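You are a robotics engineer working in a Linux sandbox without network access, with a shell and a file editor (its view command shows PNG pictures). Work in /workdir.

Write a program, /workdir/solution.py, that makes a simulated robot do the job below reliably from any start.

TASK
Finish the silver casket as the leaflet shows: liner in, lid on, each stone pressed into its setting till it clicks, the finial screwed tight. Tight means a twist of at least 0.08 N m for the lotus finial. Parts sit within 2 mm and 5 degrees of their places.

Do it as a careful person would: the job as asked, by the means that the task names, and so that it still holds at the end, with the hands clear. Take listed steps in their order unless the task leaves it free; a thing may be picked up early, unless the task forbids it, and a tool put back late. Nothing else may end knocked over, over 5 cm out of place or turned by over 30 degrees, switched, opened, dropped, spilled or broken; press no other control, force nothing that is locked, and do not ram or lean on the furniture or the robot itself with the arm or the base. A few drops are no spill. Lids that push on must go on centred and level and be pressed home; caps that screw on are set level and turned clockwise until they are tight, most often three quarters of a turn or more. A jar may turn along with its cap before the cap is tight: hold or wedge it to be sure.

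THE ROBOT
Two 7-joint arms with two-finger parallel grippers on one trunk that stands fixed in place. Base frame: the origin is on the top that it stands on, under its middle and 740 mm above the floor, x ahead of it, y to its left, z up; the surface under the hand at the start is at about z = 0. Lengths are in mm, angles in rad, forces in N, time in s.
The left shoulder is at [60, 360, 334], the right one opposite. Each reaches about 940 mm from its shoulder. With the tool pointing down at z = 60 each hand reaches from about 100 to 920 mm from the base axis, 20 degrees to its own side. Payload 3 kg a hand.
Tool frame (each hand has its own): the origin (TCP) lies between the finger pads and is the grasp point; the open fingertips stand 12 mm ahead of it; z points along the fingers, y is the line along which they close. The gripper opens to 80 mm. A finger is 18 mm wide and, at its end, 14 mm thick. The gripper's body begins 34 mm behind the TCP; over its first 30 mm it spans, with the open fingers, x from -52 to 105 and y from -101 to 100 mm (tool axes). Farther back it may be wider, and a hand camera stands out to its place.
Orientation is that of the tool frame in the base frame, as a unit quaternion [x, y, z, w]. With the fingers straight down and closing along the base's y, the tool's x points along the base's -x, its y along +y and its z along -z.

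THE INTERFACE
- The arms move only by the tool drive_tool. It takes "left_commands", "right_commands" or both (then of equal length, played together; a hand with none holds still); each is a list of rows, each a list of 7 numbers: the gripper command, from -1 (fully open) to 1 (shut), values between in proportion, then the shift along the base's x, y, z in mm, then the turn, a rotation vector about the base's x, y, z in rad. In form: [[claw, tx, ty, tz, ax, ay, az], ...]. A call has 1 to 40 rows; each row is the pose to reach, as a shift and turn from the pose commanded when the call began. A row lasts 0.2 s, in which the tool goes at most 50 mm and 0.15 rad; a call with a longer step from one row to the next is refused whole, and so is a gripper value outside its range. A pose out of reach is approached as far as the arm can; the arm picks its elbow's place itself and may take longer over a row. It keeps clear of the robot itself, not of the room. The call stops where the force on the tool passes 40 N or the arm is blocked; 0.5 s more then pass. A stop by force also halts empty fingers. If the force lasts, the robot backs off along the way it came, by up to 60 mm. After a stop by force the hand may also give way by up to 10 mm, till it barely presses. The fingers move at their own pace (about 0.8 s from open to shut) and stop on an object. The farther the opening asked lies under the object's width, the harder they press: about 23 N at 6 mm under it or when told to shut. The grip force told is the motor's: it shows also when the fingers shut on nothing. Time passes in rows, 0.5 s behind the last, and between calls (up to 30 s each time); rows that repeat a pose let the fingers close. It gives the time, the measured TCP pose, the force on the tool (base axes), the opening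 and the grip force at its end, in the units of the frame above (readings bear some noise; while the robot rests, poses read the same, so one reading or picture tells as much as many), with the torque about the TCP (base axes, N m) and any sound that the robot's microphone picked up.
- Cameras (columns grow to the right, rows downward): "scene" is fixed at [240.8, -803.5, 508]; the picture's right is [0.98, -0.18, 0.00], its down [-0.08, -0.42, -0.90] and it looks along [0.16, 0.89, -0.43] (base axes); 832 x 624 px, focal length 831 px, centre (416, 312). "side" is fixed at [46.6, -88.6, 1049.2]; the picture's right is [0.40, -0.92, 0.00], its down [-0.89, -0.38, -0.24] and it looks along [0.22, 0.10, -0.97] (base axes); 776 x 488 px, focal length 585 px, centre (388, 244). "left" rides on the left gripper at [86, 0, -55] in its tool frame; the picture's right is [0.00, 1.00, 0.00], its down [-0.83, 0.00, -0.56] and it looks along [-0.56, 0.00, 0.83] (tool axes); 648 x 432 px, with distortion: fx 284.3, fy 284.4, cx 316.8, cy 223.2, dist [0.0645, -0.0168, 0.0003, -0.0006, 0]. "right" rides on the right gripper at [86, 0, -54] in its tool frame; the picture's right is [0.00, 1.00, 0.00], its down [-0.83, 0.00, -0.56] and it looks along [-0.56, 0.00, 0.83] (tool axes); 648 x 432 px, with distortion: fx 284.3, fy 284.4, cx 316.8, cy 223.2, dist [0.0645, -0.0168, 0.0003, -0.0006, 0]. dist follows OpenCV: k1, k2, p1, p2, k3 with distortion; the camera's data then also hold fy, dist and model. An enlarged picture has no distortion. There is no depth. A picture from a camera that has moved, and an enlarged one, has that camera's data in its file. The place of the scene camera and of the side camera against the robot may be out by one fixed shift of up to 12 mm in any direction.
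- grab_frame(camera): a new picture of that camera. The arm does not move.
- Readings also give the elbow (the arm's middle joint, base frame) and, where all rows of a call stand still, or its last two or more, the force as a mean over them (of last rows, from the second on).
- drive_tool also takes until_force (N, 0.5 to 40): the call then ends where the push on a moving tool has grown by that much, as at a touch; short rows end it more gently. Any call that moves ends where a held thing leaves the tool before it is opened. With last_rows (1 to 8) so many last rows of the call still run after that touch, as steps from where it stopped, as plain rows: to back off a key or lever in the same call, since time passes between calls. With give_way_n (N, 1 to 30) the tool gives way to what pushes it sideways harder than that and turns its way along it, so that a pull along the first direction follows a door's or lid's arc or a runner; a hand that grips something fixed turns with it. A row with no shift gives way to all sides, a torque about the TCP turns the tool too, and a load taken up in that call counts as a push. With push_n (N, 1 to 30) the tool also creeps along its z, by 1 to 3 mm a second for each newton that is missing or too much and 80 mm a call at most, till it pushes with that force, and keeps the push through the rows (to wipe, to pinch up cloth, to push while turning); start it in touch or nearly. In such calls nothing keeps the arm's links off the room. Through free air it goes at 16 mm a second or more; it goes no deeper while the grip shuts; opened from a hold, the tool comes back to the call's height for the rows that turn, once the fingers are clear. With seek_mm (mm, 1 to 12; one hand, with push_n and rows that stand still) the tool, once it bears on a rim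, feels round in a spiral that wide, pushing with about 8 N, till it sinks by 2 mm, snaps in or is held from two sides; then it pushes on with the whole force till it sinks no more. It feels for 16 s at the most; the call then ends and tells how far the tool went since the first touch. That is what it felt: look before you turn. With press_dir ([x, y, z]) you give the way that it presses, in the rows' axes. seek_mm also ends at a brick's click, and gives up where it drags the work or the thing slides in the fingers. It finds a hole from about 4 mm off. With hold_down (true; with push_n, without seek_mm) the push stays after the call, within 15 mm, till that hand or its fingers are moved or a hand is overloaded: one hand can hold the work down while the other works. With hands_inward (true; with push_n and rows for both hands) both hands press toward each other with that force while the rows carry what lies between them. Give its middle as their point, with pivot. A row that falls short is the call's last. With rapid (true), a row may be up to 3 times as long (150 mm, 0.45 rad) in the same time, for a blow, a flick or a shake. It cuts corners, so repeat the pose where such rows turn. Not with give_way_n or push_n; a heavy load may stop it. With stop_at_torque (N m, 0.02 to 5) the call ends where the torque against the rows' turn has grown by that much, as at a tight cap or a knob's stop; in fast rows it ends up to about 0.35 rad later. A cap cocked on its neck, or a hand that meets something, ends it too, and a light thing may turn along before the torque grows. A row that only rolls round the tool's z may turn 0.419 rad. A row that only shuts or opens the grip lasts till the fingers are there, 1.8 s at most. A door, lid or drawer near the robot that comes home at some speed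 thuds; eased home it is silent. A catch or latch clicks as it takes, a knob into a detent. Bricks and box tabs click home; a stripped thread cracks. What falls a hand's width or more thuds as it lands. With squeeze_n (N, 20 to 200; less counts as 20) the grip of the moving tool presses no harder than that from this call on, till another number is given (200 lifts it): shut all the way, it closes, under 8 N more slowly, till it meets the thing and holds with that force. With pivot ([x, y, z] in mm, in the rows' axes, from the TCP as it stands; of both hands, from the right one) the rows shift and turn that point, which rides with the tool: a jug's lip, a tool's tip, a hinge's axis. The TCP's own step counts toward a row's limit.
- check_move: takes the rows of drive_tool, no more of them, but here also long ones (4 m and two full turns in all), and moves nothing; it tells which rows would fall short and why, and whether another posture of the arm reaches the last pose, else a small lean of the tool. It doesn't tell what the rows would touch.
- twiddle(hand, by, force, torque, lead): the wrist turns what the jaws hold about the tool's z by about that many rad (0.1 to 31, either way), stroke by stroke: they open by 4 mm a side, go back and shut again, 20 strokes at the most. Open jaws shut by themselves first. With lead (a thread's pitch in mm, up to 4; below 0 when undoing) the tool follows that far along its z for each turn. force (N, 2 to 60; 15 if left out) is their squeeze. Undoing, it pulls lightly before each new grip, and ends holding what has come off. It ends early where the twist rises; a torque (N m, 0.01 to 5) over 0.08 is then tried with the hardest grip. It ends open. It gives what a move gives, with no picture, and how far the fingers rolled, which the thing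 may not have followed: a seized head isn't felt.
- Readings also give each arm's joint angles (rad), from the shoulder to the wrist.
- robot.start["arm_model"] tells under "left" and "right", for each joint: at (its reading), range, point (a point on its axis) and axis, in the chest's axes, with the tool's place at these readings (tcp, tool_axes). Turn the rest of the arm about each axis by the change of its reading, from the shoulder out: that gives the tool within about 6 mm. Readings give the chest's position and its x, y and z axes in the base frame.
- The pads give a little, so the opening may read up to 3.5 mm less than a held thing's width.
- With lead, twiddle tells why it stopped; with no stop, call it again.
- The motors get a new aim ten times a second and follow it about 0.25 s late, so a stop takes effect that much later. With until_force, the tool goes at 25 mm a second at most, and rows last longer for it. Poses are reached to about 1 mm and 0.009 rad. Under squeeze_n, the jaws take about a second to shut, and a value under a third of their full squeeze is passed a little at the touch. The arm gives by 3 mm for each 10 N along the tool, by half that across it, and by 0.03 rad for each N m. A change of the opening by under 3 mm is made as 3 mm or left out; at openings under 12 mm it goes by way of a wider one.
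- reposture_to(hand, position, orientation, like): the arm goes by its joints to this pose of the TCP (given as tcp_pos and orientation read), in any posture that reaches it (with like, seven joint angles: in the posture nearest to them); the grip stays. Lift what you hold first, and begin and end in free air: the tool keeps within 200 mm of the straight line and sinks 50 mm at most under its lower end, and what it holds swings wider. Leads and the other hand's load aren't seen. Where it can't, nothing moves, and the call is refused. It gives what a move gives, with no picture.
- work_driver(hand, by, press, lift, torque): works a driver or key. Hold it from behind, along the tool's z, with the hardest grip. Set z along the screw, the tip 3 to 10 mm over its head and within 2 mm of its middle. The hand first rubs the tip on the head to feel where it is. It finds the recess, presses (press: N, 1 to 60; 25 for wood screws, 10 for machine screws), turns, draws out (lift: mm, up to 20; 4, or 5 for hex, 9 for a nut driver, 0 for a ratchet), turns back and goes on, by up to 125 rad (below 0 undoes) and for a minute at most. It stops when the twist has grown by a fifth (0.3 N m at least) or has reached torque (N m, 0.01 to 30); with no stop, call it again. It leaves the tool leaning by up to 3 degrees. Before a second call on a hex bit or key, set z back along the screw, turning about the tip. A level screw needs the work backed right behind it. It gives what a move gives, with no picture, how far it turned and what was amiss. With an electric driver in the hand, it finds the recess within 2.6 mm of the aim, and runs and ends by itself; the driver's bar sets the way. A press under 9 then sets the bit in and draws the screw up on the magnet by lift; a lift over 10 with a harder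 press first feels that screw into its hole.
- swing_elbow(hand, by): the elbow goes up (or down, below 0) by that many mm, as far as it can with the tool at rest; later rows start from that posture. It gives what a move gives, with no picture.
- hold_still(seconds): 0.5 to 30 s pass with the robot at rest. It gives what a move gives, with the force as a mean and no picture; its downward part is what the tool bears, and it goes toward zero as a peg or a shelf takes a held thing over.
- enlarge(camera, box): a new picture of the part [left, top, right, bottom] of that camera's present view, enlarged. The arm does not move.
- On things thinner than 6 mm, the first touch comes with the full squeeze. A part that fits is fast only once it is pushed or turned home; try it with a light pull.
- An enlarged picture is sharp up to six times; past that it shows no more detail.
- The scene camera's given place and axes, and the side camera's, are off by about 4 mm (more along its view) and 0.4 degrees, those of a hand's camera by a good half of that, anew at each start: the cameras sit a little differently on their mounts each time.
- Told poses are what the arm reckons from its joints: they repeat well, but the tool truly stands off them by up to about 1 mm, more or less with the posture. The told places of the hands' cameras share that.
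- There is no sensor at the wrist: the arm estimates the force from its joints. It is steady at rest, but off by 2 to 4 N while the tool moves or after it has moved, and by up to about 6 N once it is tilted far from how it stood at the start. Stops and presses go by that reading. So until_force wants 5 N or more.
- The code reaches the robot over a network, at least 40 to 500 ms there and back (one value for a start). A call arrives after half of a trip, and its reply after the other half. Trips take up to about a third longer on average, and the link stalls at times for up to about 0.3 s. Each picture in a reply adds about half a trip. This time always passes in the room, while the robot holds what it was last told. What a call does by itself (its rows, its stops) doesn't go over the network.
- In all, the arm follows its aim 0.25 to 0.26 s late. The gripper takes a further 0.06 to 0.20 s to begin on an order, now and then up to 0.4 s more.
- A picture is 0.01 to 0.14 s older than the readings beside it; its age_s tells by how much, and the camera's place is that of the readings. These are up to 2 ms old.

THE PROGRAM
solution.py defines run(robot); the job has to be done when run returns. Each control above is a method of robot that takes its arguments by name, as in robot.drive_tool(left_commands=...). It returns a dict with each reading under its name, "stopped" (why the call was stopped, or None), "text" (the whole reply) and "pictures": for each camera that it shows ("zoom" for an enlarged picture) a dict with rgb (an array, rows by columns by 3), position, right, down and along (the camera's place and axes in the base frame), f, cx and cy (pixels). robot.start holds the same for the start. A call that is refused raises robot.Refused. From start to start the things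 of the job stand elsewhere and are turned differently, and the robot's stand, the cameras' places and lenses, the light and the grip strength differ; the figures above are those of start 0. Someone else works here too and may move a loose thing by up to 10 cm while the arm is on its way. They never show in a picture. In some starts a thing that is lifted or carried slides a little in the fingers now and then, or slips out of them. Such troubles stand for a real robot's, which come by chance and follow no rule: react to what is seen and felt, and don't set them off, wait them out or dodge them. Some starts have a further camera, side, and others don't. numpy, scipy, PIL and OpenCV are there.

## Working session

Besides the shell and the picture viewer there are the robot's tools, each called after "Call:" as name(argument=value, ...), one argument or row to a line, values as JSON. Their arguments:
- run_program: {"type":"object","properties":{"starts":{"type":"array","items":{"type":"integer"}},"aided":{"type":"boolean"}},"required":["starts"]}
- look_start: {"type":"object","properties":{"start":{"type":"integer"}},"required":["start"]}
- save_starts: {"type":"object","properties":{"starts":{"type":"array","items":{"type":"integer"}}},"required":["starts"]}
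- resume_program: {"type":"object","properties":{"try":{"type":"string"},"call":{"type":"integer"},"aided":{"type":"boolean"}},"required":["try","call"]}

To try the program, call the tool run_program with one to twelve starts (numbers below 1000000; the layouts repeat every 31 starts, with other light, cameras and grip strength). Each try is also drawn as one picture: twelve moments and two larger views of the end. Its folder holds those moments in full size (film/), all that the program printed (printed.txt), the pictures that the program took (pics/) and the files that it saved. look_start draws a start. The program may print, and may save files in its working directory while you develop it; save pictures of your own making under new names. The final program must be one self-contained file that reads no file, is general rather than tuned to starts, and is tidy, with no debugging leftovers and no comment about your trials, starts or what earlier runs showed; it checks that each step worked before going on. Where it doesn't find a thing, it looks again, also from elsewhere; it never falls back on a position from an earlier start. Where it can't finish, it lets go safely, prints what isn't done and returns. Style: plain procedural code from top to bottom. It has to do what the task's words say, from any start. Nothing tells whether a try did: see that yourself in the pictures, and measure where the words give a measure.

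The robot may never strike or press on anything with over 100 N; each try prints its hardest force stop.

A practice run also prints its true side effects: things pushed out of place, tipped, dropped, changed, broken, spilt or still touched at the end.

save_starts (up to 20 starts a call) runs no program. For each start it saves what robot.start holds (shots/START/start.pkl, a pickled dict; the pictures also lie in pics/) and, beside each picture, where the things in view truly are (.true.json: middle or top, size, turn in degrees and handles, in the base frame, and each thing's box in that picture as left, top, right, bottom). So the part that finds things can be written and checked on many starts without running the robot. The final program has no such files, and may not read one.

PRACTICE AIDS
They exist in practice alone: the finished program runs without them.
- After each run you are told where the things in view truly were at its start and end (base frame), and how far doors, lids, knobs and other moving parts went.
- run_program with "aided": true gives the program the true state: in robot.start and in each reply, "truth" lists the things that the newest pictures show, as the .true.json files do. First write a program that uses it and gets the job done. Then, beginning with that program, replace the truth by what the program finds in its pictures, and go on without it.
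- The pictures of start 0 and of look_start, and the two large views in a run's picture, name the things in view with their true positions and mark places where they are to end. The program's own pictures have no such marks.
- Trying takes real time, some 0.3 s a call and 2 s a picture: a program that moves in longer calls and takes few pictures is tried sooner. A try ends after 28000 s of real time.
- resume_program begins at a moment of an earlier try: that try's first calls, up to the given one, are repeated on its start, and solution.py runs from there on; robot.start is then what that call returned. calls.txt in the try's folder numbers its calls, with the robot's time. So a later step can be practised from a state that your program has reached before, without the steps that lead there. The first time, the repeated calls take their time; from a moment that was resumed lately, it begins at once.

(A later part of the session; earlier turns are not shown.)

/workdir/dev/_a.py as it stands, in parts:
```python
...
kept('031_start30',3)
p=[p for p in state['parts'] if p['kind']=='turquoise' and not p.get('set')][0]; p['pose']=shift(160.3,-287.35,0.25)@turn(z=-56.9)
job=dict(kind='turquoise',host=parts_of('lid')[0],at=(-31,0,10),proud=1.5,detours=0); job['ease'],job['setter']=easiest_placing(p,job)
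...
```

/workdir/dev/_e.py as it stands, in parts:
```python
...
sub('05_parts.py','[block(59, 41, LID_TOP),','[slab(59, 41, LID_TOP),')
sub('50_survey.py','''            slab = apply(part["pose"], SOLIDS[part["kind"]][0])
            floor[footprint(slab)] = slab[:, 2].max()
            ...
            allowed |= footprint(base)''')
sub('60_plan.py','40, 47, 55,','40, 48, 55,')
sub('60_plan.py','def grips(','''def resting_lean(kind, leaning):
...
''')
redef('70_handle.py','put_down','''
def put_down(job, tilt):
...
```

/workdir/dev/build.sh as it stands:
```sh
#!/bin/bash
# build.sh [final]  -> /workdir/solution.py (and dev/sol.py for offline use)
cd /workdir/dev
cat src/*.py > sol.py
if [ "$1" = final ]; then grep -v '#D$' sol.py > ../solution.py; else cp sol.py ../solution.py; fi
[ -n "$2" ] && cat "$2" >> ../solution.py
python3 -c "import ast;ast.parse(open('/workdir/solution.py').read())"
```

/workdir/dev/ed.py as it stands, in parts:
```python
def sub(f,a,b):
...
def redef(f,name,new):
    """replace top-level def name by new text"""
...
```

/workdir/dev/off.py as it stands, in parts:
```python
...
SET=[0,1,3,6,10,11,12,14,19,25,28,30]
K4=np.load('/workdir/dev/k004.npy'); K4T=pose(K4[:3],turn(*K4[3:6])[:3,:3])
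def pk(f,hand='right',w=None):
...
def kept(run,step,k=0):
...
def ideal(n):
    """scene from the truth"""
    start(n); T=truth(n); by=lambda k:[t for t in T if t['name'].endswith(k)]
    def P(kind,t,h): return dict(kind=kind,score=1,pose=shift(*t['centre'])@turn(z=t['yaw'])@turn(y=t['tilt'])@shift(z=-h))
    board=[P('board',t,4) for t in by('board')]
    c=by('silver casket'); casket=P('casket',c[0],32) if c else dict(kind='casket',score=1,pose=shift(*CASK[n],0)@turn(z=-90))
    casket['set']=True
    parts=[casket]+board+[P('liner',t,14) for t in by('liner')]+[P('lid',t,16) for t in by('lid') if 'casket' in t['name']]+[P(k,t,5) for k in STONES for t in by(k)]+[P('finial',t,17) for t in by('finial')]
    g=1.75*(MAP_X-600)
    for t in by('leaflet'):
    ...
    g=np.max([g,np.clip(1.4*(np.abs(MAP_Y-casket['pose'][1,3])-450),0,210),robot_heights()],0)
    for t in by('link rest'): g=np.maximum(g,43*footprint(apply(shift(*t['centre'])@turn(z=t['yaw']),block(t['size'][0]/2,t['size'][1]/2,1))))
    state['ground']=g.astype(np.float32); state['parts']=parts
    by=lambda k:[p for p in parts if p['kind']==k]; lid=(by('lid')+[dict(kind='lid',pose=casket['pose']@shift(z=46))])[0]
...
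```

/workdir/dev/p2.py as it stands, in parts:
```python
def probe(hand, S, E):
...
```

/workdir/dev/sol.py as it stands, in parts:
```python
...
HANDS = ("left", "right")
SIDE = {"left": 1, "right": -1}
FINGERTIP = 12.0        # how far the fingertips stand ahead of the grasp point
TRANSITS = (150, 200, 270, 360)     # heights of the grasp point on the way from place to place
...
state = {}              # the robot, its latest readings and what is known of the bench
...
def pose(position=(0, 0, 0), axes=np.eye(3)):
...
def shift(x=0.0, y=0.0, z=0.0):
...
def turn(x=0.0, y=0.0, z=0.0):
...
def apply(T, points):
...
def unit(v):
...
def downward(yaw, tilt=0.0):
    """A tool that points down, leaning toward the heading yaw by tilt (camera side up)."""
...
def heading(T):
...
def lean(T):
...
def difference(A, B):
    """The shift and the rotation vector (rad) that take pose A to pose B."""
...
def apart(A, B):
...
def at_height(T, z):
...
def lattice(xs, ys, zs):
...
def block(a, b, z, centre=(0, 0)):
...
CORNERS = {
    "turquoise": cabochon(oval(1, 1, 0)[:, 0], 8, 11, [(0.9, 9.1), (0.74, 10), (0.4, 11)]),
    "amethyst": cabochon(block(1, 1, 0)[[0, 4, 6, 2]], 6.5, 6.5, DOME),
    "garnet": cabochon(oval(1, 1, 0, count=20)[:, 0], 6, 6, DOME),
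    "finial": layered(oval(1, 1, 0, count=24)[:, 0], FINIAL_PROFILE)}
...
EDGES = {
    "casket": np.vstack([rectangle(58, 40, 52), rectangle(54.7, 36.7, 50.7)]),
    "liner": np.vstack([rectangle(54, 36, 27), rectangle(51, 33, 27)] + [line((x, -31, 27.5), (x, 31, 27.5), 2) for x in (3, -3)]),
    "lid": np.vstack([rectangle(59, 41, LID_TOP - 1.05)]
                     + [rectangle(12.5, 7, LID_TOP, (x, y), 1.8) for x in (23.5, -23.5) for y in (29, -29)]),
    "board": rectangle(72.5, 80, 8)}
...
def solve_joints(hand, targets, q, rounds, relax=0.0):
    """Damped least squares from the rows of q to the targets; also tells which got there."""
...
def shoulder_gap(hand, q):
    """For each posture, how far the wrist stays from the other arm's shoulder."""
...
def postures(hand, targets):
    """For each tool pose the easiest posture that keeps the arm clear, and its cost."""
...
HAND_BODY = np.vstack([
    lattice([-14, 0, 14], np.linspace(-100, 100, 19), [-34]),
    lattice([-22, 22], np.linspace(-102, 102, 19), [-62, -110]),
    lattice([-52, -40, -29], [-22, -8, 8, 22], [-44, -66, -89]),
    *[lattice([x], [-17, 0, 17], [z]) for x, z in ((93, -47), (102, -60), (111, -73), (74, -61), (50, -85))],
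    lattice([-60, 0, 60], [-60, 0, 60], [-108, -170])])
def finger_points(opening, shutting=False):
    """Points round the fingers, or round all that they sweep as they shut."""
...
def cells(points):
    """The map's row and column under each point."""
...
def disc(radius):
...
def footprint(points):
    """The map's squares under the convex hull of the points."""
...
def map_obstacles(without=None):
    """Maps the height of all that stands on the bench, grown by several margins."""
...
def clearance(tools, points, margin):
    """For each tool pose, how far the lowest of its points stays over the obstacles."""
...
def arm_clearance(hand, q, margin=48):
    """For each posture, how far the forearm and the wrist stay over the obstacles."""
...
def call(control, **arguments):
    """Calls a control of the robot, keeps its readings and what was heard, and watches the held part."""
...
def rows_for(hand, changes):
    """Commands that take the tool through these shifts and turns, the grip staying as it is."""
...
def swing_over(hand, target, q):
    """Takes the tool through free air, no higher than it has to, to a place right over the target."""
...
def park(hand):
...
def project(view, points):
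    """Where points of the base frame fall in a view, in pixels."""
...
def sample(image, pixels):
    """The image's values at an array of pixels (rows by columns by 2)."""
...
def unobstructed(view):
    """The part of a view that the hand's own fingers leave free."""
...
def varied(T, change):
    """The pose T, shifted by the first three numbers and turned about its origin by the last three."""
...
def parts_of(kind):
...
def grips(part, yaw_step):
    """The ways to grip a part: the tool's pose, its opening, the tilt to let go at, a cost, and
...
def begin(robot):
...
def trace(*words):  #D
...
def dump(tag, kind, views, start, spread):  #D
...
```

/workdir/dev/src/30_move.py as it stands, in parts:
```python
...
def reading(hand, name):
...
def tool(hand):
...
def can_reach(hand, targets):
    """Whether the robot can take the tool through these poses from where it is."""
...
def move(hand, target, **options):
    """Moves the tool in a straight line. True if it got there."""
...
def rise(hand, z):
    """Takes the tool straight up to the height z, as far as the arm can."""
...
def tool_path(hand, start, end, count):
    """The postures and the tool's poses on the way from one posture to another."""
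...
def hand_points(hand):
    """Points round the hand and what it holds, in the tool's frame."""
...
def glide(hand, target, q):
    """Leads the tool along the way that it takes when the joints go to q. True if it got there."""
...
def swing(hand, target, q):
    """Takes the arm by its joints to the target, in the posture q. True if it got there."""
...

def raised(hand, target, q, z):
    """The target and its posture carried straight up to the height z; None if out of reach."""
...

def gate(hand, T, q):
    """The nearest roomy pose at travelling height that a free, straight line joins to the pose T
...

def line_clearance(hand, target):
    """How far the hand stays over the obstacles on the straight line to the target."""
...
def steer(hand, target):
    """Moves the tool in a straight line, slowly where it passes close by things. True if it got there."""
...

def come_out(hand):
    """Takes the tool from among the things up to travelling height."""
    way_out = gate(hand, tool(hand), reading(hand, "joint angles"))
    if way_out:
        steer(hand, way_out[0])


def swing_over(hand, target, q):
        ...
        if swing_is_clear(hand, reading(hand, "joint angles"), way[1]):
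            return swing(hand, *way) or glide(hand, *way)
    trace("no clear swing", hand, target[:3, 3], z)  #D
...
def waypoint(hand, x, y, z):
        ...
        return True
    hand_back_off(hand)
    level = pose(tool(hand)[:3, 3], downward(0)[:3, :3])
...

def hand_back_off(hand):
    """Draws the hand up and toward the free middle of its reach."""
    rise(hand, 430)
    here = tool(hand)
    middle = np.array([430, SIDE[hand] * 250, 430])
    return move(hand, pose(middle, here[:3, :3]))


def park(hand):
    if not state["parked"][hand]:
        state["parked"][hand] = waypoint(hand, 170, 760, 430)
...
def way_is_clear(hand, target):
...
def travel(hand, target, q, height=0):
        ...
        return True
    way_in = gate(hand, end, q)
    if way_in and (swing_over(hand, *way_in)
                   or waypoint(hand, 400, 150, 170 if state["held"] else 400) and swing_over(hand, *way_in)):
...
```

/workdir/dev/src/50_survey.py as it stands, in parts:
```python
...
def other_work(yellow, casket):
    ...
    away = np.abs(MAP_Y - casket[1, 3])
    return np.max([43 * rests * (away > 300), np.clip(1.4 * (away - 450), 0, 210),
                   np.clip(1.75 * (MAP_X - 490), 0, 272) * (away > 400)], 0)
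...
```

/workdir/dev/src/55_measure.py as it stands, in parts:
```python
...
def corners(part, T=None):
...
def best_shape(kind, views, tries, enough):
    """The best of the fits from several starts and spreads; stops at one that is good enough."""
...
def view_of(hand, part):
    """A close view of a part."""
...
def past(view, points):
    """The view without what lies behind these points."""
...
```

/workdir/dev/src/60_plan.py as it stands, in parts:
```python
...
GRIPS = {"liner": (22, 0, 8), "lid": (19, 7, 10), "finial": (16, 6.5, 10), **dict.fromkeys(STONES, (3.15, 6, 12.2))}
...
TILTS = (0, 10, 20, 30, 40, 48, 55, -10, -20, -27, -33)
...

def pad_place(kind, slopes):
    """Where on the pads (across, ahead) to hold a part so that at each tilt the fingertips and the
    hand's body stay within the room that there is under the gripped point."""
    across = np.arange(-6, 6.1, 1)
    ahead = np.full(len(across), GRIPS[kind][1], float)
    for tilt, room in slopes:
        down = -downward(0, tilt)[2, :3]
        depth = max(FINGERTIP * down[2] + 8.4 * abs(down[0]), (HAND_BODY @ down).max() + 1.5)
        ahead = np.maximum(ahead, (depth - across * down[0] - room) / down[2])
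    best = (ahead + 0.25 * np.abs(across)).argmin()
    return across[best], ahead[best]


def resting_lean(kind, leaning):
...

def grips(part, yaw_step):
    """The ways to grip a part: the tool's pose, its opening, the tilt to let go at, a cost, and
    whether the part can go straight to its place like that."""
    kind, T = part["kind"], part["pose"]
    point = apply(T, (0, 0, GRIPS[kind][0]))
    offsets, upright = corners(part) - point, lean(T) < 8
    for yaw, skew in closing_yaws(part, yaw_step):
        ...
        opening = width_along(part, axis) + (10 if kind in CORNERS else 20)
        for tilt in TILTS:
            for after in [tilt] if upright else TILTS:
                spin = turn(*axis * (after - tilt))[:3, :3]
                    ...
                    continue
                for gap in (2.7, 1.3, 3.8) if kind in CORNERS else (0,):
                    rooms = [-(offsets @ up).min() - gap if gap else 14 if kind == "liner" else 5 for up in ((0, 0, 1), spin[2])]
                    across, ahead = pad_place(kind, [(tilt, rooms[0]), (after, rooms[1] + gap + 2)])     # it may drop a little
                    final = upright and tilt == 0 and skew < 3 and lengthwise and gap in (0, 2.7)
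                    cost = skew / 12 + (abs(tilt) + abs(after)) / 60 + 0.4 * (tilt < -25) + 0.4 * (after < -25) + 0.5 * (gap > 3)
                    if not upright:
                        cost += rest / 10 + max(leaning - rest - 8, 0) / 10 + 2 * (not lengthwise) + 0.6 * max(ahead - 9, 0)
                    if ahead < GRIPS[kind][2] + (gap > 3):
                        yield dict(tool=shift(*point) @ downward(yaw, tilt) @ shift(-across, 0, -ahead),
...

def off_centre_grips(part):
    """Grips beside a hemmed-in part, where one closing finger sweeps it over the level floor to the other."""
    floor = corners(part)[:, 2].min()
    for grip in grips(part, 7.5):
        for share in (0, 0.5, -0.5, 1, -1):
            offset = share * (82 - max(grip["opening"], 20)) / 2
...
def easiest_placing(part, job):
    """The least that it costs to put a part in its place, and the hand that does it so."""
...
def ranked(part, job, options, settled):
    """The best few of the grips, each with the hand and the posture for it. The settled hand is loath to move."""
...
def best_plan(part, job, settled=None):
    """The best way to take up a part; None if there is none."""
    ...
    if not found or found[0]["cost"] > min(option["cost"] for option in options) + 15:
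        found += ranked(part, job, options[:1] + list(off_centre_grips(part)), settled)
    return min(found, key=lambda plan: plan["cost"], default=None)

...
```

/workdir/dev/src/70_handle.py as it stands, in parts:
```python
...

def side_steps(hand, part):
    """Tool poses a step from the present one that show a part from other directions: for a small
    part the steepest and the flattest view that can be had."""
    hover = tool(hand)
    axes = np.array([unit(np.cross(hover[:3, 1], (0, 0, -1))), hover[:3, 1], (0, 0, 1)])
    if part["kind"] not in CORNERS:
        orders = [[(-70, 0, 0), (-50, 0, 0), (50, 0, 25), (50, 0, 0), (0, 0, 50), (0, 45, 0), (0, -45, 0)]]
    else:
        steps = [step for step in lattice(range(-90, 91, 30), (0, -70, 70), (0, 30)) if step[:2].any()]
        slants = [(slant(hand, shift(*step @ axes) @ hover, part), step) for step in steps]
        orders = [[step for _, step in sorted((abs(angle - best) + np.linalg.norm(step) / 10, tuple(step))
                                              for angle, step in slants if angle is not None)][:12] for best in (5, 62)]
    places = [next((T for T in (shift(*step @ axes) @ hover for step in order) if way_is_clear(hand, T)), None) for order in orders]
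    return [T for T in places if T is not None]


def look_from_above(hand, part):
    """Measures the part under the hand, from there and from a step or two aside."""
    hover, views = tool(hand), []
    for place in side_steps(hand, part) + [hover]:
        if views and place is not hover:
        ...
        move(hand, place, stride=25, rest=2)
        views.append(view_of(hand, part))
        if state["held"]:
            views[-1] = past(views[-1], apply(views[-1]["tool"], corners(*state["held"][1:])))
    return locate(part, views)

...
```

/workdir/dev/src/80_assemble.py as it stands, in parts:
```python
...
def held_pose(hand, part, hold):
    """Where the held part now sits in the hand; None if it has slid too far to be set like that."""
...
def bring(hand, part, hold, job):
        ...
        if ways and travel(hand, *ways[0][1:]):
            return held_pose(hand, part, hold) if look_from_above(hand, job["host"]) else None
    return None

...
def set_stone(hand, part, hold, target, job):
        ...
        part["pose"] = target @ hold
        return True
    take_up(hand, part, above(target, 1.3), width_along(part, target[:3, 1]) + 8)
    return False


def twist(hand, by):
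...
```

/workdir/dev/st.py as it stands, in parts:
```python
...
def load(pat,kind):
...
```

```bash
cd /workdir/dev && cat > _b.py <<'E'
from ed import *
sub('50_survey.py','''    return np.max([43 * rests * (away > 300), np.clip''','''    rests = (16 * rests + 27 * cv2.erode(rests, disc(10))) * (away > 300)       # what they bear stands back from the rim
    return np.max([rests, np.clip''')
# gate: several exits, points that start in overlap
redef('30_move.py','gate','''
def gates(hand, T, q):
    """Roomy poses at travelling height that a free, straight line joins to the pose T with the
    posture q, each with the posture there; the nearest first."""
    top = at_height(T, max(TRANSITS[0], T[2, 3]))
    exits = np.vstack([(0, 0, 0), lattice((60, 120, 200), (0, 40, -40, 80, -80), (0, 25))])    # how far, which way, tilt
    ends = np.array([shift(*top[:3, 3]) @ turn(z=way) @ shift(far, 0, tilt) @ turn(y=-tilt) @ turn(z=-way) @ pose(axes=T[:3, :3])
                     for far, way, tilt in exits])
    q, points, good = np.tile(q, (len(ends), 1)), hand_points(hand), True
    free = [clearance([T], point[None], 2)[0] > 0 for point in points]      # the map overstates the arms' bases
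    for share in np.linspace(0, 1, 11)[1:]:
        tools = T + share * (ends - T)
        q, reached = solve_joints(hand, tools, q, 7, relax=0.04)
        good = good & reached & (clearance(tools, points[free], 2) > 0) & (arm_clearance(hand, q) > 0)
    tightness = (exits @ (1, 0, 12) + 300 * (clearance(ends, points, 40) < 10) + 400 * (q[:, 5] < -0.35)
                 + 300 * (arm_clearance(hand, q, 80) < 0) + 300 * (shoulder_gap(hand, q) < 270))
    good &= clearance(ends, points, 2) > 0
    return [(ends[i], q[i]) for i in np.argsort(tightness) if good[i]]
''')
redef('30_move.py','come_out','''
def come_out(hand):
    """Takes the tool from among the things up to travelling height."""
    for end, _ in gates(hand, tool(hand), reading(hand, "joint angles"))[:5]:
        if apart(tool(hand), end)[0] < 3 or can_reach(hand, line_to(hand, end)) and steer(hand, end):
            break
''')
redef('30_move.py','line_clearance','''
def line_to(hand, target):
    """The tool's poses on the straight line to the target."""
    step, spin = difference(tool(hand), target)
    return [varied(tool(hand), share * np.r_[step, np.degrees(spin)]) for share in np.linspace(0, 1, 16)]


def line_clearance(hand, target):
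    """How far the hand stays over the obstacles on the straight line to the target."""
    return clearance(line_to(hand, target), hand_points(hand), 8).min()
''')
sub('30_move.py','''    way_in = gate(hand, end, q)
''','''    way_in = next(iter(gates(hand, end, q)), None)
''')
sub('30_move.py','''def raised(hand''','''def swing_by_stages(hand, target, q):
    """The same swing in short stages, which the arm takes where it refuses the whole."""
    stages, tools = tool_path(hand, reading(hand, "joint angles"), q, 7)
    return all(swing(hand, T, stage) for T, stage in zip(tools[1:-1] + [target], stages[1:]))


def raised(hand''')
sub('30_move.py','''return swing(hand, *way) or glide(hand, *way)''','''return swing(hand, *way) or swing_by_stages(hand, *way) or glide(hand, *way)''')
redef('30_move.py','hand_back_off','''
def hand_back_off(hand):
    """Draws the hand up and toward the free middle of its reach, by a level way if it cannot rise."""
    rise(hand, 430)
    middle = pose((430, SIDE[hand] * 250, 430), tool(hand)[:3, :3])
    if not move(hand, middle):
        level = at_height(middle, tool(hand)[2, 3] - 10)
        if clearance(line_to(hand, level)[3:], hand_points(hand), 2).min() > 4 and move(hand, level):
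            move(hand, middle)
''')
# views of a box
redef('70_handle.py','slant','''
def foreseen(hand, T):
    """The view that a hand's camera will have when the tool is at T, without a picture."""
    view = dict(state["lens"][hand], tool=T, camera=T @ state["mount"][hand], opening=state["opening"][hand])
    return past_load(dict(view, free=unobstructed(view)))


def in_sight(view, points):
    """The share of the points that a view has in plain sight."""
    return sample(view["free"], project(view, points)[:, None]).mean()


def slant(view, part):
    """How far from the vertical a view looks at a part; None if it does not have the whole part in plain sight."""
    ray = np.linspace(middle(part), view["camera"][:3, 3], 30)[2:]
    if in_sight(view, middle(part) + 1.3 * (corners(part) - middle(part))) == 1 and (ray[:, 2] > state["heights"][2][cells(ray)]).all():
        return np.degrees(np.arccos(unit(ray[-1] - ray[0])[2]))
    return None
''')
redef('70_handle.py','side_steps','''
def side_steps(hand, part):
    """Tool poses a step from the present one that show a part from other directions: for a large
    part the fullest view, for a small one the steepest and the flattest view that can be had."""
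    hover = tool(hand)
    axes = np.array([unit(np.cross(hover[:3, 1], (0, 0, -1))), hover[:3, 1], (0, 0, 1)])
    steps = [step for step in lattice(range(-90, 91, 30), (0, -70, 70), (0, 30)) if step[:2].any()]
    views = [foreseen(hand, shift(*step @ axes) @ hover) for step in steps]
    if part["kind"] in CORNERS:
        slants = [slant(view, part) for view in views]
        faults = [[np.inf if angle is None else abs(angle - best) for angle in slants] for best in (5, 62)]
    else:
        rim = apply(part["pose"], EDGES[part["kind"]][:, 0])
        faults = [[-40 * in_sight(view, rim) + np.linalg.norm(step - (-70, 0, 0)) / 6 for view, step in zip(views, steps)]]
    places = []
    for costs in faults + np.linalg.norm(steps, axis=1) / 10:
        tools = (views[i]["tool"] for i in np.argsort(costs)[:20] if np.isfinite(costs[i]))
        places.append(next((T for T in tools if way_is_clear(hand, T)), None))
    return [T for T in places if T is not None]
''')
sub('70_handle.py','''        views.append(view_of(hand, part))
        if state["held"]:
            views[-1] = past(views[-1], apply(views[-1]["tool"], corners(*state["held"][1:])))
''','''        views.append(past_load(view_of(hand, part)))
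''')
redef('55_measure.py','past','''
def past_load(view):
    """The view without what lies behind the held part."""
    hidden = np.zeros_like(view["free"])
    if state["held"]:
        outline = project(view, apply(view["tool"], corners(*state["held"][1:])))
        cv2.fillConvexPoly(hidden, cv2.convexHull(outline.astype(np.int32)), 1)
    return dict(view, free=view["free"] * (1 - cv2.dilate(hidden, np.ones((9, 9)))))
''')
sub('55_measure.py','''        return T
    T, quality = best_shape(kind, views, [(guess, [k] * 6) for k in (2, 4, 7)], 0.75)
''','''        return T
    if part.get("set"):
        return None
    T, quality = best_shape(kind, views, [(guess, [k] * 6) for k in (2, 4, 7)], 0.75)
''')
sub('80_assemble.py','''            return held_pose(hand, part, hold) if look_from_above(hand, job["host"]) else None
''','''            found = look_from_above(hand, job["host"]) or job["host"]["kind"] == "casket"     # that is bolted down
            return held_pose(hand, part, hold) if found else None
''')
E
python3 _b.py && ./build.sh dev && grep -n "gate(" src/*.py; python3 - <<'E'
import sys; sys.path.insert(0,'/workdir/dev')
s=open('/workdir/dev/off.py').read()
s=s.replace("for t in by('link rest'): g=np.maximum(g,43*footprint(apply(shift(*t['centre'])@turn(z=t['yaw']),block(t['size'][0]/2,t['size'][1]/2,1))))","for t in by('link rest'):\n        m=footprint(apply(shift(*t['centre'])@turn(z=t['yaw']),block(t['size'][0]/2+2,t['size'][1]/2+2,1))).astype(np.uint8); g=np.maximum(g,16*m+27*cv2.erode(m,disc(10)))")
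open('/workdir/dev/off.py','w').write(s)
E
sed -i "s/^p=\[p for p in state\['parts'\] if p\['kind'\]=='turquoise' and not/g=state['ground']; m=(g==43).astype(np.uint8); g[(m>0)\&(cv2.erode(np.uint8(g>=43),disc(10))==0)]=16\n&/" _a.py && python3 _a.py
```

```text
real 576 0 114 0
left 0 []
right 0 []
[]
[ 160.  -287.     6.5]
ideal 576 2 111 2
left 2 [(8.4, 213, -33, array([ 0.72,  0.83,  0.66,  1.91,  0.25,  0.42, -1.61])), (8.4, 220, -33, array([ 0.68,  0.84,  0.7 ,  1.96,  0.16,  0.3 , -1.44]))]
right 0 []
[(213, -33), (220, -33)]
[ 160.  -287.     6.5]
```

```bash
cd /workdir/dev && cat > _a.py <<'E'
from off import *
kept('031_start30',3)
g=state['ground']; m=(g==43).astype(np.uint8); g[(m>0)&(cv2.erode(np.uint8(g>=43),disc(10))==0)]=16
p=[p for p in state['parts'] if p['kind']=='turquoise' and not p.get('set')][0]; p['pose']=shift(160.3,-287.35,0.25)@turn(z=-56.9)
map_obstacles(without=p)
print([(q['kind'],middle(q)[:2]) for q in state['parts'] if np.linalg.norm(middle(q)-middle(p))<170])
O=list(grips(p,7.5)); T=np.array([o['tool'] for o in O]); b=clearance(T,HAND_BODY,2); f=np.array([clearance([o['tool']],finger_points(np.ceil(o['opening']/2)*2,True),2)[0] for o in O])
for i in np.argsort(-np.minimum(b-2.5,f-.3))[:24]:
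    P=apply(T[i],HAND_BODY); w=(P[:,2]-state['heights'][2][cells(P)]).argmin(); F=apply(T[i],finger_points(np.ceil(O[i]['opening']/2)*2,True)); k=(F[:,2]-state['heights'][2][cells(F)]).argmin()
    print(round(heading(T[i])+180),O[i]['after'],'b %.1f f %.1f'%(b[i],f[i]),HAND_BODY[w],P[w],state['heights'][2][cells(P[w])],'|',F[k],state['heights'][2][cells(F[k])])
E
python3 _a.py
```

```text
[('finial', array([ 259.83, -316.98])), ('board', array([ 194., -160.])), ('turquoise', array([ 160.3 , -287.35])), ('garnet', array([ 220., -320.])), ('garnet', array([ 252., -270.]))]
221 -33 b -3.0 f 1.2 [ 93. -17. -47.] [ 228.77 -206.28    4.96] 8.0 | [ 179.84 -306.82    1.22] 0.0
206 -33 b -3.0 f 1.2 [ 93. -17. -47.] [ 247.42 -226.76    4.96] 8.0 | [ 174.13 -311.22    1.22] 0.0
213 -33 b -3.0 f 1.2 [ 93. -17. -47.] [ 238.76 -215.91    4.96] 8.0 | [ 177.13 -309.21    1.22] 0.0
48 48 b -25.6 f 1.1 [ 93.   0. -47.] [ 145.29 -304.08  116.38] 142.0 | [ 140.38 -266.88    1.1 ] 0.0
26 48 b -25.6 f 1.1 [ 93. -17. -47.] [ 147.38 -312.39  116.38] 142.0 | [ 150.16 -261.71    1.1 ] 0.0
18 48 b -25.6 f 1.1 [ 93. -17. -47.] [ 144.22 -310.49  116.38] 142.0 | [ 153.28 -259.66    1.1 ] 0.0
11 48 b -25.6 f 1.1 [ 93. -17. -47.] [ 141.34 -308.19  116.38] 142.0 | [ 156.96 -258.98    1.1 ] 0.0
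33 48 b -25.6 f 1.1 [ 93. -17. -47.] [ 150.76 -313.86  116.38] 142.0 | [ 146.9  -263.26    1.1 ] 0.0
56 48 b -25.6 f 1.1 [ 93.   0. -47.] [ 147.6  -305.89  116.38] 142.0 | [ 137.88 -269.65    1.1 ] 0.0
41 48 b -25.6 f 1.1 [ 93.   0. -47.] [ 143.24 -301.97  116.38] 142.0 | [ 143.87 -265.21    1.1 ] 0.0
26 40 b -30.1 f 1.2 [ 93. -17. -47.] [ 133.22 -319.17  111.93] 142.0 | [ 150.26 -261.67    1.16] 0.0
18 40 b -30.1 f 1.2 [ 93. -17. -47.] [ 129.3  -315.37  111.93] 142.0 | [ 153.39 -259.63    1.16] 0.0
33 40 b -30.1 f 1.2 [ 93. -17. -47.] [ 137.61 -322.44  111.93] 142.0 | [ 146.99 -263.2     1.16] 0.0
48 40 b -30.1 f 1.2 [ 93. -17. -47.] [ 147.46 -327.11  111.93] 142.0 | [ 140.45 -266.8     1.16] 0.0
56 40 b -30.1 f 1.2 [ 93. -17. -47.] [ 152.76 -328.45  111.93] 142.0 | [ 137.94 -269.56    1.16] 0.0
41 40 b -30.1 f 1.2 [ 93. -17. -47.] [ 142.38 -325.1   111.93] 142.0 | [ 143.95 -265.14    1.16] 0.0
198 -33 b -60.6 f 1.2 [-52.  22. -44.] [ 149.55 -314.01   81.41] 142.0 | [ 171.21 -313.77    1.22] 0.0
228 -33 b -60.6 f 1.2 [-52. -22. -44.] [ 131.57 -286.42   81.41] 142.0 | [ 182.96 -304.77    1.22] 0.0
236 -33 b -60.6 f 1.2 [-52. -22. -44.] [ 131.7  -290.18   81.41] 142.0 | [ 185.04 -301.67    1.22] 0.0
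206 -27 b -63.1 f 1.3 [-52. -22. -44.] [ 126.77 -279.02   78.87] 142.0 | [ 174.24 -311.16    1.28] 0.0
228 -27 b -63.1 f 1.3 [-52. -22. -44.] [ 126.13 -292.49   78.87] 142.0 | [ 183.04 -304.68    1.28] 0.0
213 -27 b -63.1 f 1.3 [-52. -22. -44.] [ 125.97 -283.47   78.87] 142.0 | [ 177.23 -309.14    1.28] 0.0
221 -27 b -63.1 f 1.3 [-52. -22. -44.] [ 125.75 -287.98   78.87] 142.0 | [ 179.93 -306.74    1.28] 0.0
198 -27 b -68.6 f 1.3 [-40.  22. -44.] [ 151.97 -313.22   73.42] 142.0 | [ 171.33 -313.73    1.28] 0.0
```

```bash
cd /workdir && cat > dev/x3.py <<'E'

def run(robot):
    import pickle
    begin(robot)
    hand_back_off("right"); hand_back_off("left"); out=[]
    for h,P in (("left",(160,-287)),("right",(160,-287))):
        park(HANDS[h=="left"]); state["parked"][h]=False
        G=shift(330,-200,230)@downward(-40,0); q=postures(h,[G])[0][0]
        trace(h,swing_over(h,G,q))
        for tilt in (0,10,20,30,40,48,55,-10,-20,-27,-33):
            row=""
            for yaw in range(0,360,15):
                T=shift(*P,15)@downward(yaw,tilt)
                t=call("check_move",**rows_for(h,[difference(tool(h),T)]))["text"]
                c="O" if "fall short" not in t else "o" if "another posture of the arm reaches" in t else "x" if "meet" in t else "."
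                row+=c; out.append((h,T,t))
            trace("%4d"%tilt,row)
    pickle.dump(out,open("probe.pkl","wb"))
E
dev/build.sh dev x3.py
```

```text
(no output)
```

Call:
run_program(
  starts=[30],
  aided=true,
)

```text
start 30: the program ran to its end; ended at 86 s after 538 calls; force stops 0; side effects: none; picture: runs/034_start30/film.png
truly, at the start (base frame, mm): velvet liner middle [215.0, 178.0, 14.0], turned 164.0 degrees; casket lid middle [207.0, 346.0, 16.0], turned 133.0 degrees; oval turquoise middle [92.0, 14.0, 6.0], turned 86.0 degrees; oval turquoise middle [160.0, -287.0, 6.0], turned 123.0 degrees; square amethyst middle [259.0, -126.0, 13.0], turned 39.0 degrees; square amethyst middle [175.0, -116.0, 13.0], turned 147.0 degrees; round garnet middle [218.0, -321.0, 5.0], turned 58.0 degrees; round garnet middle [320.0, -40.0, 5.0], turned -165.0 degrees; round garnet middle [250.0, -270.0, 5.0], turned -28.0 degrees; round garnet middle [124.0, 114.0, 5.0], turned -23.0 degrees; lotus finial middle [260.0, -316.0, 11.0], turned 80.0 degrees; leaflet middle [466.0, -50.0, 133.0], turned -96.0 degrees; leaflet middle [514.0, -560.0, 133.0], turned -90.0 degrees; teal-stone link middle [303.0, -392.0, 25.0], turned -90.0 degrees; teal-stone link middle [243.0, -392.0, 25.0], turned -90.0 degrees; link rest middle [240.0, -392.0, 7.0], turned -90.0 degrees
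truly, at the end (base frame, mm): velvet liner middle [215.0, 178.0, 14.0], turned 164.0 degrees; casket lid middle [207.0, 346.0, 16.0], turned 133.0 degrees; oval turquoise middle [92.0, 14.0, 6.0], turned 86.0 degrees; oval turquoise middle [160.0, -287.0, 6.0], turned 123.0 degrees; square amethyst middle [259.0, -126.0, 13.0], turned 39.0 degrees; square amethyst middle [175.0, -116.0, 13.0], turned 147.0 degrees; round garnet middle [218.0, -321.0, 5.0], turned 58.0 degrees; round garnet middle [320.0, -40.0, 5.0], turned -165.0 degrees; round garnet middle [250.0, -270.0, 5.0], turned -28.0 degrees; round garnet middle [124.0, 114.0, 5.0], turned -23.0 degrees; lotus finial middle [260.0, -316.0, 11.0], turned 80.0 degrees; leaflet middle [466.0, -50.0, 133.0], turned -96.0 degrees; sorting board middle [194.0, -159.0, 4.0], turned -92.0 degrees; teal-stone link middle [303.0, -392.0, 25.0], turned -90.0 degrees; teal-stone link middle [243.0, -392.0, 25.0], turned -90.0 degrees; link rest middle [240.0, -392.0, 7.0], turned -90.0 degrees
```

```bash
cd /workdir && grep -v swivel runs/034_start30/trace.txt | cut -c1-120; python3 - <<'E'
import pickle,collections,re
o=pickle.load(open('/workdir/runs/034_start30/probe.pkl','rb'))
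c=collections.Counter((h,re.sub(r'[-\d.]+','#',t)[:230]) for h,T,t in o)
for k,v in c.most_common(12): print(v,k)
E
```

```text
[14] left True
[14]    0 xxxxxxxxxxxxxxxxxxxxxxxx
[14]   10 xxxxxxxxxxxxxxxxxxxxxxxx
[14]   20 xxxxxxxxxxxxxxxxxxxxxxxx
[14]   30 xxxxxxxxxxxxxxxxxxxxxxxx
[14]   40 xxxxxxxxxxxxxxxxxxxxxxxx
[14]   48 xxxxxxxxx.xxxxxxxxxxxxxx
[14]   55 oOOOOOxxxxxxxxxxxxxxxxxx
[14]  -10 xxxxxxxxxxxxxxxxxxxxxxxx
[14]  -20 xxxxxxxxxxxxxxxxxxxxxxxx
[14]  -27 xxxxxxxxxxxxxxxxxxxxxxxx
[14]  -33 xxxxxxxxxxxxxxOxxxxxxxxx
[55] right True
[55]    0 ........................
[55]   10 ........................
[55]   20 ........................
[55]   30 .xxxxxx..............x..
[55]   40 xxxxxxxxx..........xxxxx
[55]   48 xxxxxxxxxx..........xxxx
[55]   55 oOOOOOxxxx..........xx.x
[55]  -10 ........................
[55]  -20 ........................
[55]  -27 ..........x.............
[55]  -33 ..........xxx.o.x.......
134 ('right', 'right hand would fall short: row # (row #: joint #, # at its end (# is at the shoulder); short by # mm and # rad; no clear posture reaches the last pose from here)')
119 ('left', 'left hand would fall short: row # (row #: the arm would meet the other arm; short by # mm and # rad; no clear posture reaches the last pose from here)')
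94 ('left', "left hand would fall short: row # (row #: the arm would meet the robot's body; short by # mm and # rad; no clear posture reaches the last pose from here)")
55 ('right', 'right hand would fall short: row # (row #: joint # at its end (# is at the shoulder); short by # mm and # rad; no clear posture reaches the last pose from here)')
43 ('left', "left hand would fall short: row # (row #: the arm would meet the robot's body; short by # mm and # rad; no clear posture reaches the last pose from here; it does with the tool turned by [#, #, #] rad about the base axes)")
24 ('right', "right hand would fall short: row # (row #: the arm would meet the robot's body; short by # mm and # rad; no clear posture reaches the last pose from here)")
23 ('right', "right hand would fall short: row # (row #: the arm would meet the robot's body; short by # mm and # rad; no clear posture reaches the last pose from here; it does with the tool turned by [#, #, #] rad about the base axes)")
15 ('right', 'right hand would fall short: row # (row #: joint #, # at its end (# is at the shoulder); short by # mm and # rad; no clear posture reaches the last pose from here; it does with the tool turned by [#, #, #] rad about the base axes)')
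6 ('left', 'every row is in reach')
5 ('right', 'every row is in reach')
4 ('right', 'right hand would fall short: row # (row #: joint # at its end (# is at the shoulder); short by # mm and # rad; no clear posture reaches the last pose from here; it does with the tool turned by [#, #, #] rad about the base axes)')
1 ('left', 'left hand would fall short: row # (row #: joint #, # at its end (# is at the shoulder); short by # mm and # rad; no clear posture reaches the last pose from here)')
```

```bash
cd /workdir/dev && cat > _a.py <<'E'
from off import *
kept('031_start30',3)
g=state['ground']; m=(g==43).astype(np.uint8); g[(m>0)&(cv2.erode(np.uint8(g>=43),disc(10))==0)]=16
p=[p for p in state['parts'] if p['kind']=='turquoise' and not p.get('set')][0]; p['pose']=shift(160.3,-287.35,0.25)@turn(z=-56.9)
map_obstacles(without=p)
R=[]
for gap in (1.3,2.7,3.8,5.5):
  point=apply(p['pose'],(0,0,max(3.15,gap+1)))
  for tilt in list(range(-37,-26,1))+list(range(46,60,1)):
    down=-downward(0,tilt)[2,:3]
    for across in (-6,-3,0,3,6):
      depth=FINGERTIP*down[2]+8.4*abs(down[0]); ahead=(depth-across*down[0]-(point[2]-gap))/down[2]
      if not 0<ahead<12.2: continue
      for yaw in range(0,360,4):
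        if (tilt>0)!=(yaw<120 or yaw>320): continue
        T=shift(*point)@downward(yaw,tilt)@shift(-across,0,-ahead)
        R.append((gap,tilt,across,ahead,yaw,T))
b=clearance([r[-1] for r in R],HAND_BODY,2); f=clearance([r[-1] for r in R],finger_points(32,True),2)
ok=np.flatnonzero((b>2.5)&(f>.3)); print(len(R),len(ok))
import collections
D=collections.defaultdict(list)
for i in ok: D[R[i][:3]+(round(R[i][3],1),)].append(R[i][4])
for k,v in D.items(): print(k,v)
E
python3 _a.py
```

```text
2637 3
(1.3, 51, -6, 11.6) [24]
(5.5, -32, 6, 12.0) [212, 216]
```

```bash
cd /workdir/dev && cat > _b.py <<'E'
from ed import *
sub('60_plan.py','def grips(part, yaw_step):','def grips(part, yaw_step, tilts=TILTS, gaps=(2.7, 1.3, 3.8)):')
sub('60_plan.py','''    whether the part can go straight to its place like that."""''','''    whether the part can go straight to its place like that. A gap is the fingertips' height
    over a small part's floor."""''')
sub('60_plan.py','''        for tilt in TILTS:
            for after in [tilt] if upright else TILTS:''','''        for tilt in tilts:
            for after in TILTS if tilts is TILTS and not upright else [tilt]:''')
sub('60_plan.py','''for gap in (2.7, 1.3, 3.8) if kind''','''for gap in gaps if kind''')
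sub('60_plan.py',''' + 0.5 * (gap > 3)
''',''' + max(gap - 3.3, 0)
''')
sub('60_plan.py','''GRIPS[kind][2] + (gap > 3):''','''GRIPS[kind][2] + max(gap - 2.7, 0):''')
sub('60_plan.py','''    return min(found, key=lambda plan: plan["cost"], default=None)''','''    if not found:
        found = ranked(part, job, list(grips(part, 3, range(-36, 57), (1.3, 3.8, 5.6))), settled)
    return min(found, key=lambda plan: plan["cost"], default=None)''')
E
python3 _b.py; ./build.sh dev; cat > _a.py <<'E'
from off import *
kept('031_start30',3)
g=state['ground']; m=(g==43).astype(np.uint8); g[(m>0)&(cv2.erode(np.uint8(g>=43),disc(10))==0)]=16
p=[p for p in state['parts'] if p['kind']=='turquoise' and not p.get('set')][0]
job=dict(kind='turquoise',host=parts_of('lid')[0],at=(-31,0,10),proud=1.5,detours=0); job['ease'],job['setter']=easiest_placing(p,job)
for d in ((0,0),(-1,-1),(1,1),(-1,1)):
    p['pose']=shift(160.3+d[0],-287.35+d[1],0.25)@turn(z=-56.9); t0=time.time(); o=best_plan(p,job)
    print(time.time()-t0,o and (o['hand'],o['cost'],heading(o['tool'])+180,o['after'],o['tool'][:3,3],o['opening']))
E
python3 _a.py
```

```text
3.0755834579467773 None
3.0522403717041016 None
3.185868978500366 ('left', 14.346061140142105, 21.099999999999994, 50, array([ 166.27, -284.43,   15.7 ]), 26.2094646778491)
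3.132403612136841 None
```

```bash
cd /workdir/dev && cat > _a.py <<'E'
from off import *
kept('031_start30',3)
g=state['ground']; m=(g==43).astype(np.uint8); g[(m>0)&(cv2.erode(np.uint8(g>=43),disc(10))==0)]=16
p=[p for p in state['parts'] if p['kind']=='turquoise' and not p.get('set')][0]; p['pose']=shift(160.3,-287.35,0.25)@turn(z=-56.9)
map_obstacles(without=p)
G=list(grips(p,4,list(range(-37,-24))+list(range(38,57)),(1.3,3.8,5.6)))
import collections
D=collections.defaultdict(list)
for off in (0,7,-7,14,-14,20,-20,27,-27):
    T=np.array([o['tool']@shift(y=off) for o in G]); b=clearance(T,HAND_BODY,2)
    for i in np.flatnonzero(b>2.5):
        w=min(G[i]['opening']+2*abs(off),80); f=clearance([T[i]],finger_points(w,True),2)[0]
        if f>.3: D[off,G[i]['after'],round(f)].append(round(heading(T[i])+180))
for k,v in D.items(): print(k,v)
E
python3 _a.py
```

```text
(-7, 50, 1) [31]
(-14, 50, 1) [31, 35]
(-14, 49, 1) [35]
(-20, 50, 1) [35]
(-27, 49, 1) [39]
(-27, 50, 1) [39]
```

```bash
cd /workdir/dev && cat > _b.py <<'E'
from ed import *
redef('60_plan.py','pad_place','''
def pad_place(kind, slopes):
    """Where on the pads (across, ahead) to hold a part so that at each tilt the fingertips keep a gap
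    to the floor, which lies so far under the gripped point, and the hand's body stays off it."""
    across = np.arange(-6, 6.1, 1)
    ahead = np.full(len(across), GRIPS[kind][1], float)
    for tilt, floor, gap in slopes:
        down = -downward(0, tilt)[2, :3]
        depth = max(FINGERTIP * down[2] + 8.4 * abs(down[0]) + gap, (HAND_BODY @ down).max() + min(gap + 1.5, 2.8))
        ahead = np.maximum(ahead, (depth - across * down[0] - floor) / down[2])
    best = (ahead + 0.25 * np.abs(across)).argmin()
    return across[best], ahead[best]
''')
sub('60_plan.py','''                    rooms = [-(offsets @ up).min() - gap if gap else 14 if kind == "liner" else 5 for up in ((0, 0, 1), spin[2])]
                    across, ahead = pad_place(kind, [(tilt, rooms[0]), (after, rooms[1] + gap + 2)])     # it may drop a little
''','''                    spot = point + (0, 0, max(gap - 2.7, 0))        # a shallow grip takes the part higher up
                    floors = [((spot - solid) @ up).max() if gap else 14 if kind == "liner" else 5 for up in ((0, 0, 1), spin[2])]
                    across, ahead = pad_place(kind, [(tilt, floors[0], gap), (after, floors[1], -2)])     # it may drop a little
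''')
sub('60_plan.py','''    offsets, upright = corners(part) - point, lean(T) < 8''','''    solid, upright = corners(part), lean(T) < 8''')
sub('60_plan.py','''GRIPS[kind][2] + max(gap - 2.7, 0):
                        yield dict(tool=shift(*point)''','''GRIPS[kind][2]:
                        yield dict(tool=shift(*spot)''')
sub('60_plan.py','''def off_centre_grips(part):
    """Grips beside a hemmed-in part, where one closing finger sweeps it over the level floor to the other."""
    floor = corners(part)[:, 2].min()
    for grip in grips(part, 7.5):
''','''def off_centre(part, options):
    """The grips shifted aside, so that one closing finger sweeps the part over the level floor to the other."""
    floor = corners(part)[:, 2].min()
    for grip in options:
''')
sub('60_plan.py','''list(off_centre_grips(part)), settled)''','''list(off_centre(part, grips(part, 7.5))), settled)''')
sub('60_plan.py','''list(grips(part, 3, range(-36, 57), (1.3, 3.8, 5.6))), settled)''','''options[:1] + list(off_centre(part, grips(part, 4, np.arange(-37, 57, 1.5), (1.3, 3.8, 5.6)))), settled)''')
E
python3 _b.py; ./build.sh dev; python3 _a.py;  cat > _a.py <<'E'
from off import *
kept('031_start30',3)
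g=state['ground']; m=(g==43).astype(np.uint8); g[(m>0)&(cv2.erode(np.uint8(g>=43),disc(10))==0)]=16
p=[p for p in state['parts'] if p['kind']=='turquoise' and not p.get('set')][0]
job=dict(kind='turquoise',host=parts_of('lid')[0],at=(-31,0,10),proud=1.5,detours=0); job['ease'],job['setter']=easiest_placing(p,job)
for d in ((0,0),(-1,-1),(1,1),(-1,1),(-2,0)):
    p['pose']=shift(160.3+d[0],-287.35+d[1],0.25)@turn(z=-56.9); t0=time.time(); o=best_plan(p,job)
    print(time.time()-t0,o and (o['hand'],o['cost'],heading(o['tool'])+180,o['after'],o['tool'][:3,3],o['opening']))
E
python3 _a.py
```

```text
(-7, 50, 1) [31]
(-14, 50, 1) [31, 35]
(-14, 49, 1) [35]
(-20, 50, 1) [35]
(-27, 49, 1) [39]
(-27, 50, 1) [39]
4.375725746154785 ('left', 11.668500965068876, 35.099999999999994, 50.0, array([ 172.71, -295.75,   15.7 ]), 53.99512661615276)
4.288057088851929 ('left', 14.668058607203944, 35.099999999999994, 50.0, array([ 171.71, -296.75,   15.7 ]), 53.99512661615273)
4.038257122039795 ('left', 14.594766650542109, 35.099999999999994, 48.5, array([ 173.4 , -294.96,   15.79]), 53.99512661615276)
3.965026378631592 ('left', 14.618559534893555, 31.099999999999994, 50.0, array([ 171.09, -295.59,   15.7 ]), 53.99512661615276)
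3.8133718967437744 ('left', 14.671426073186758, 35.099999999999994, 50.0, array([ 170.71, -295.75,   15.7 ]), 53.99512661615279)
```

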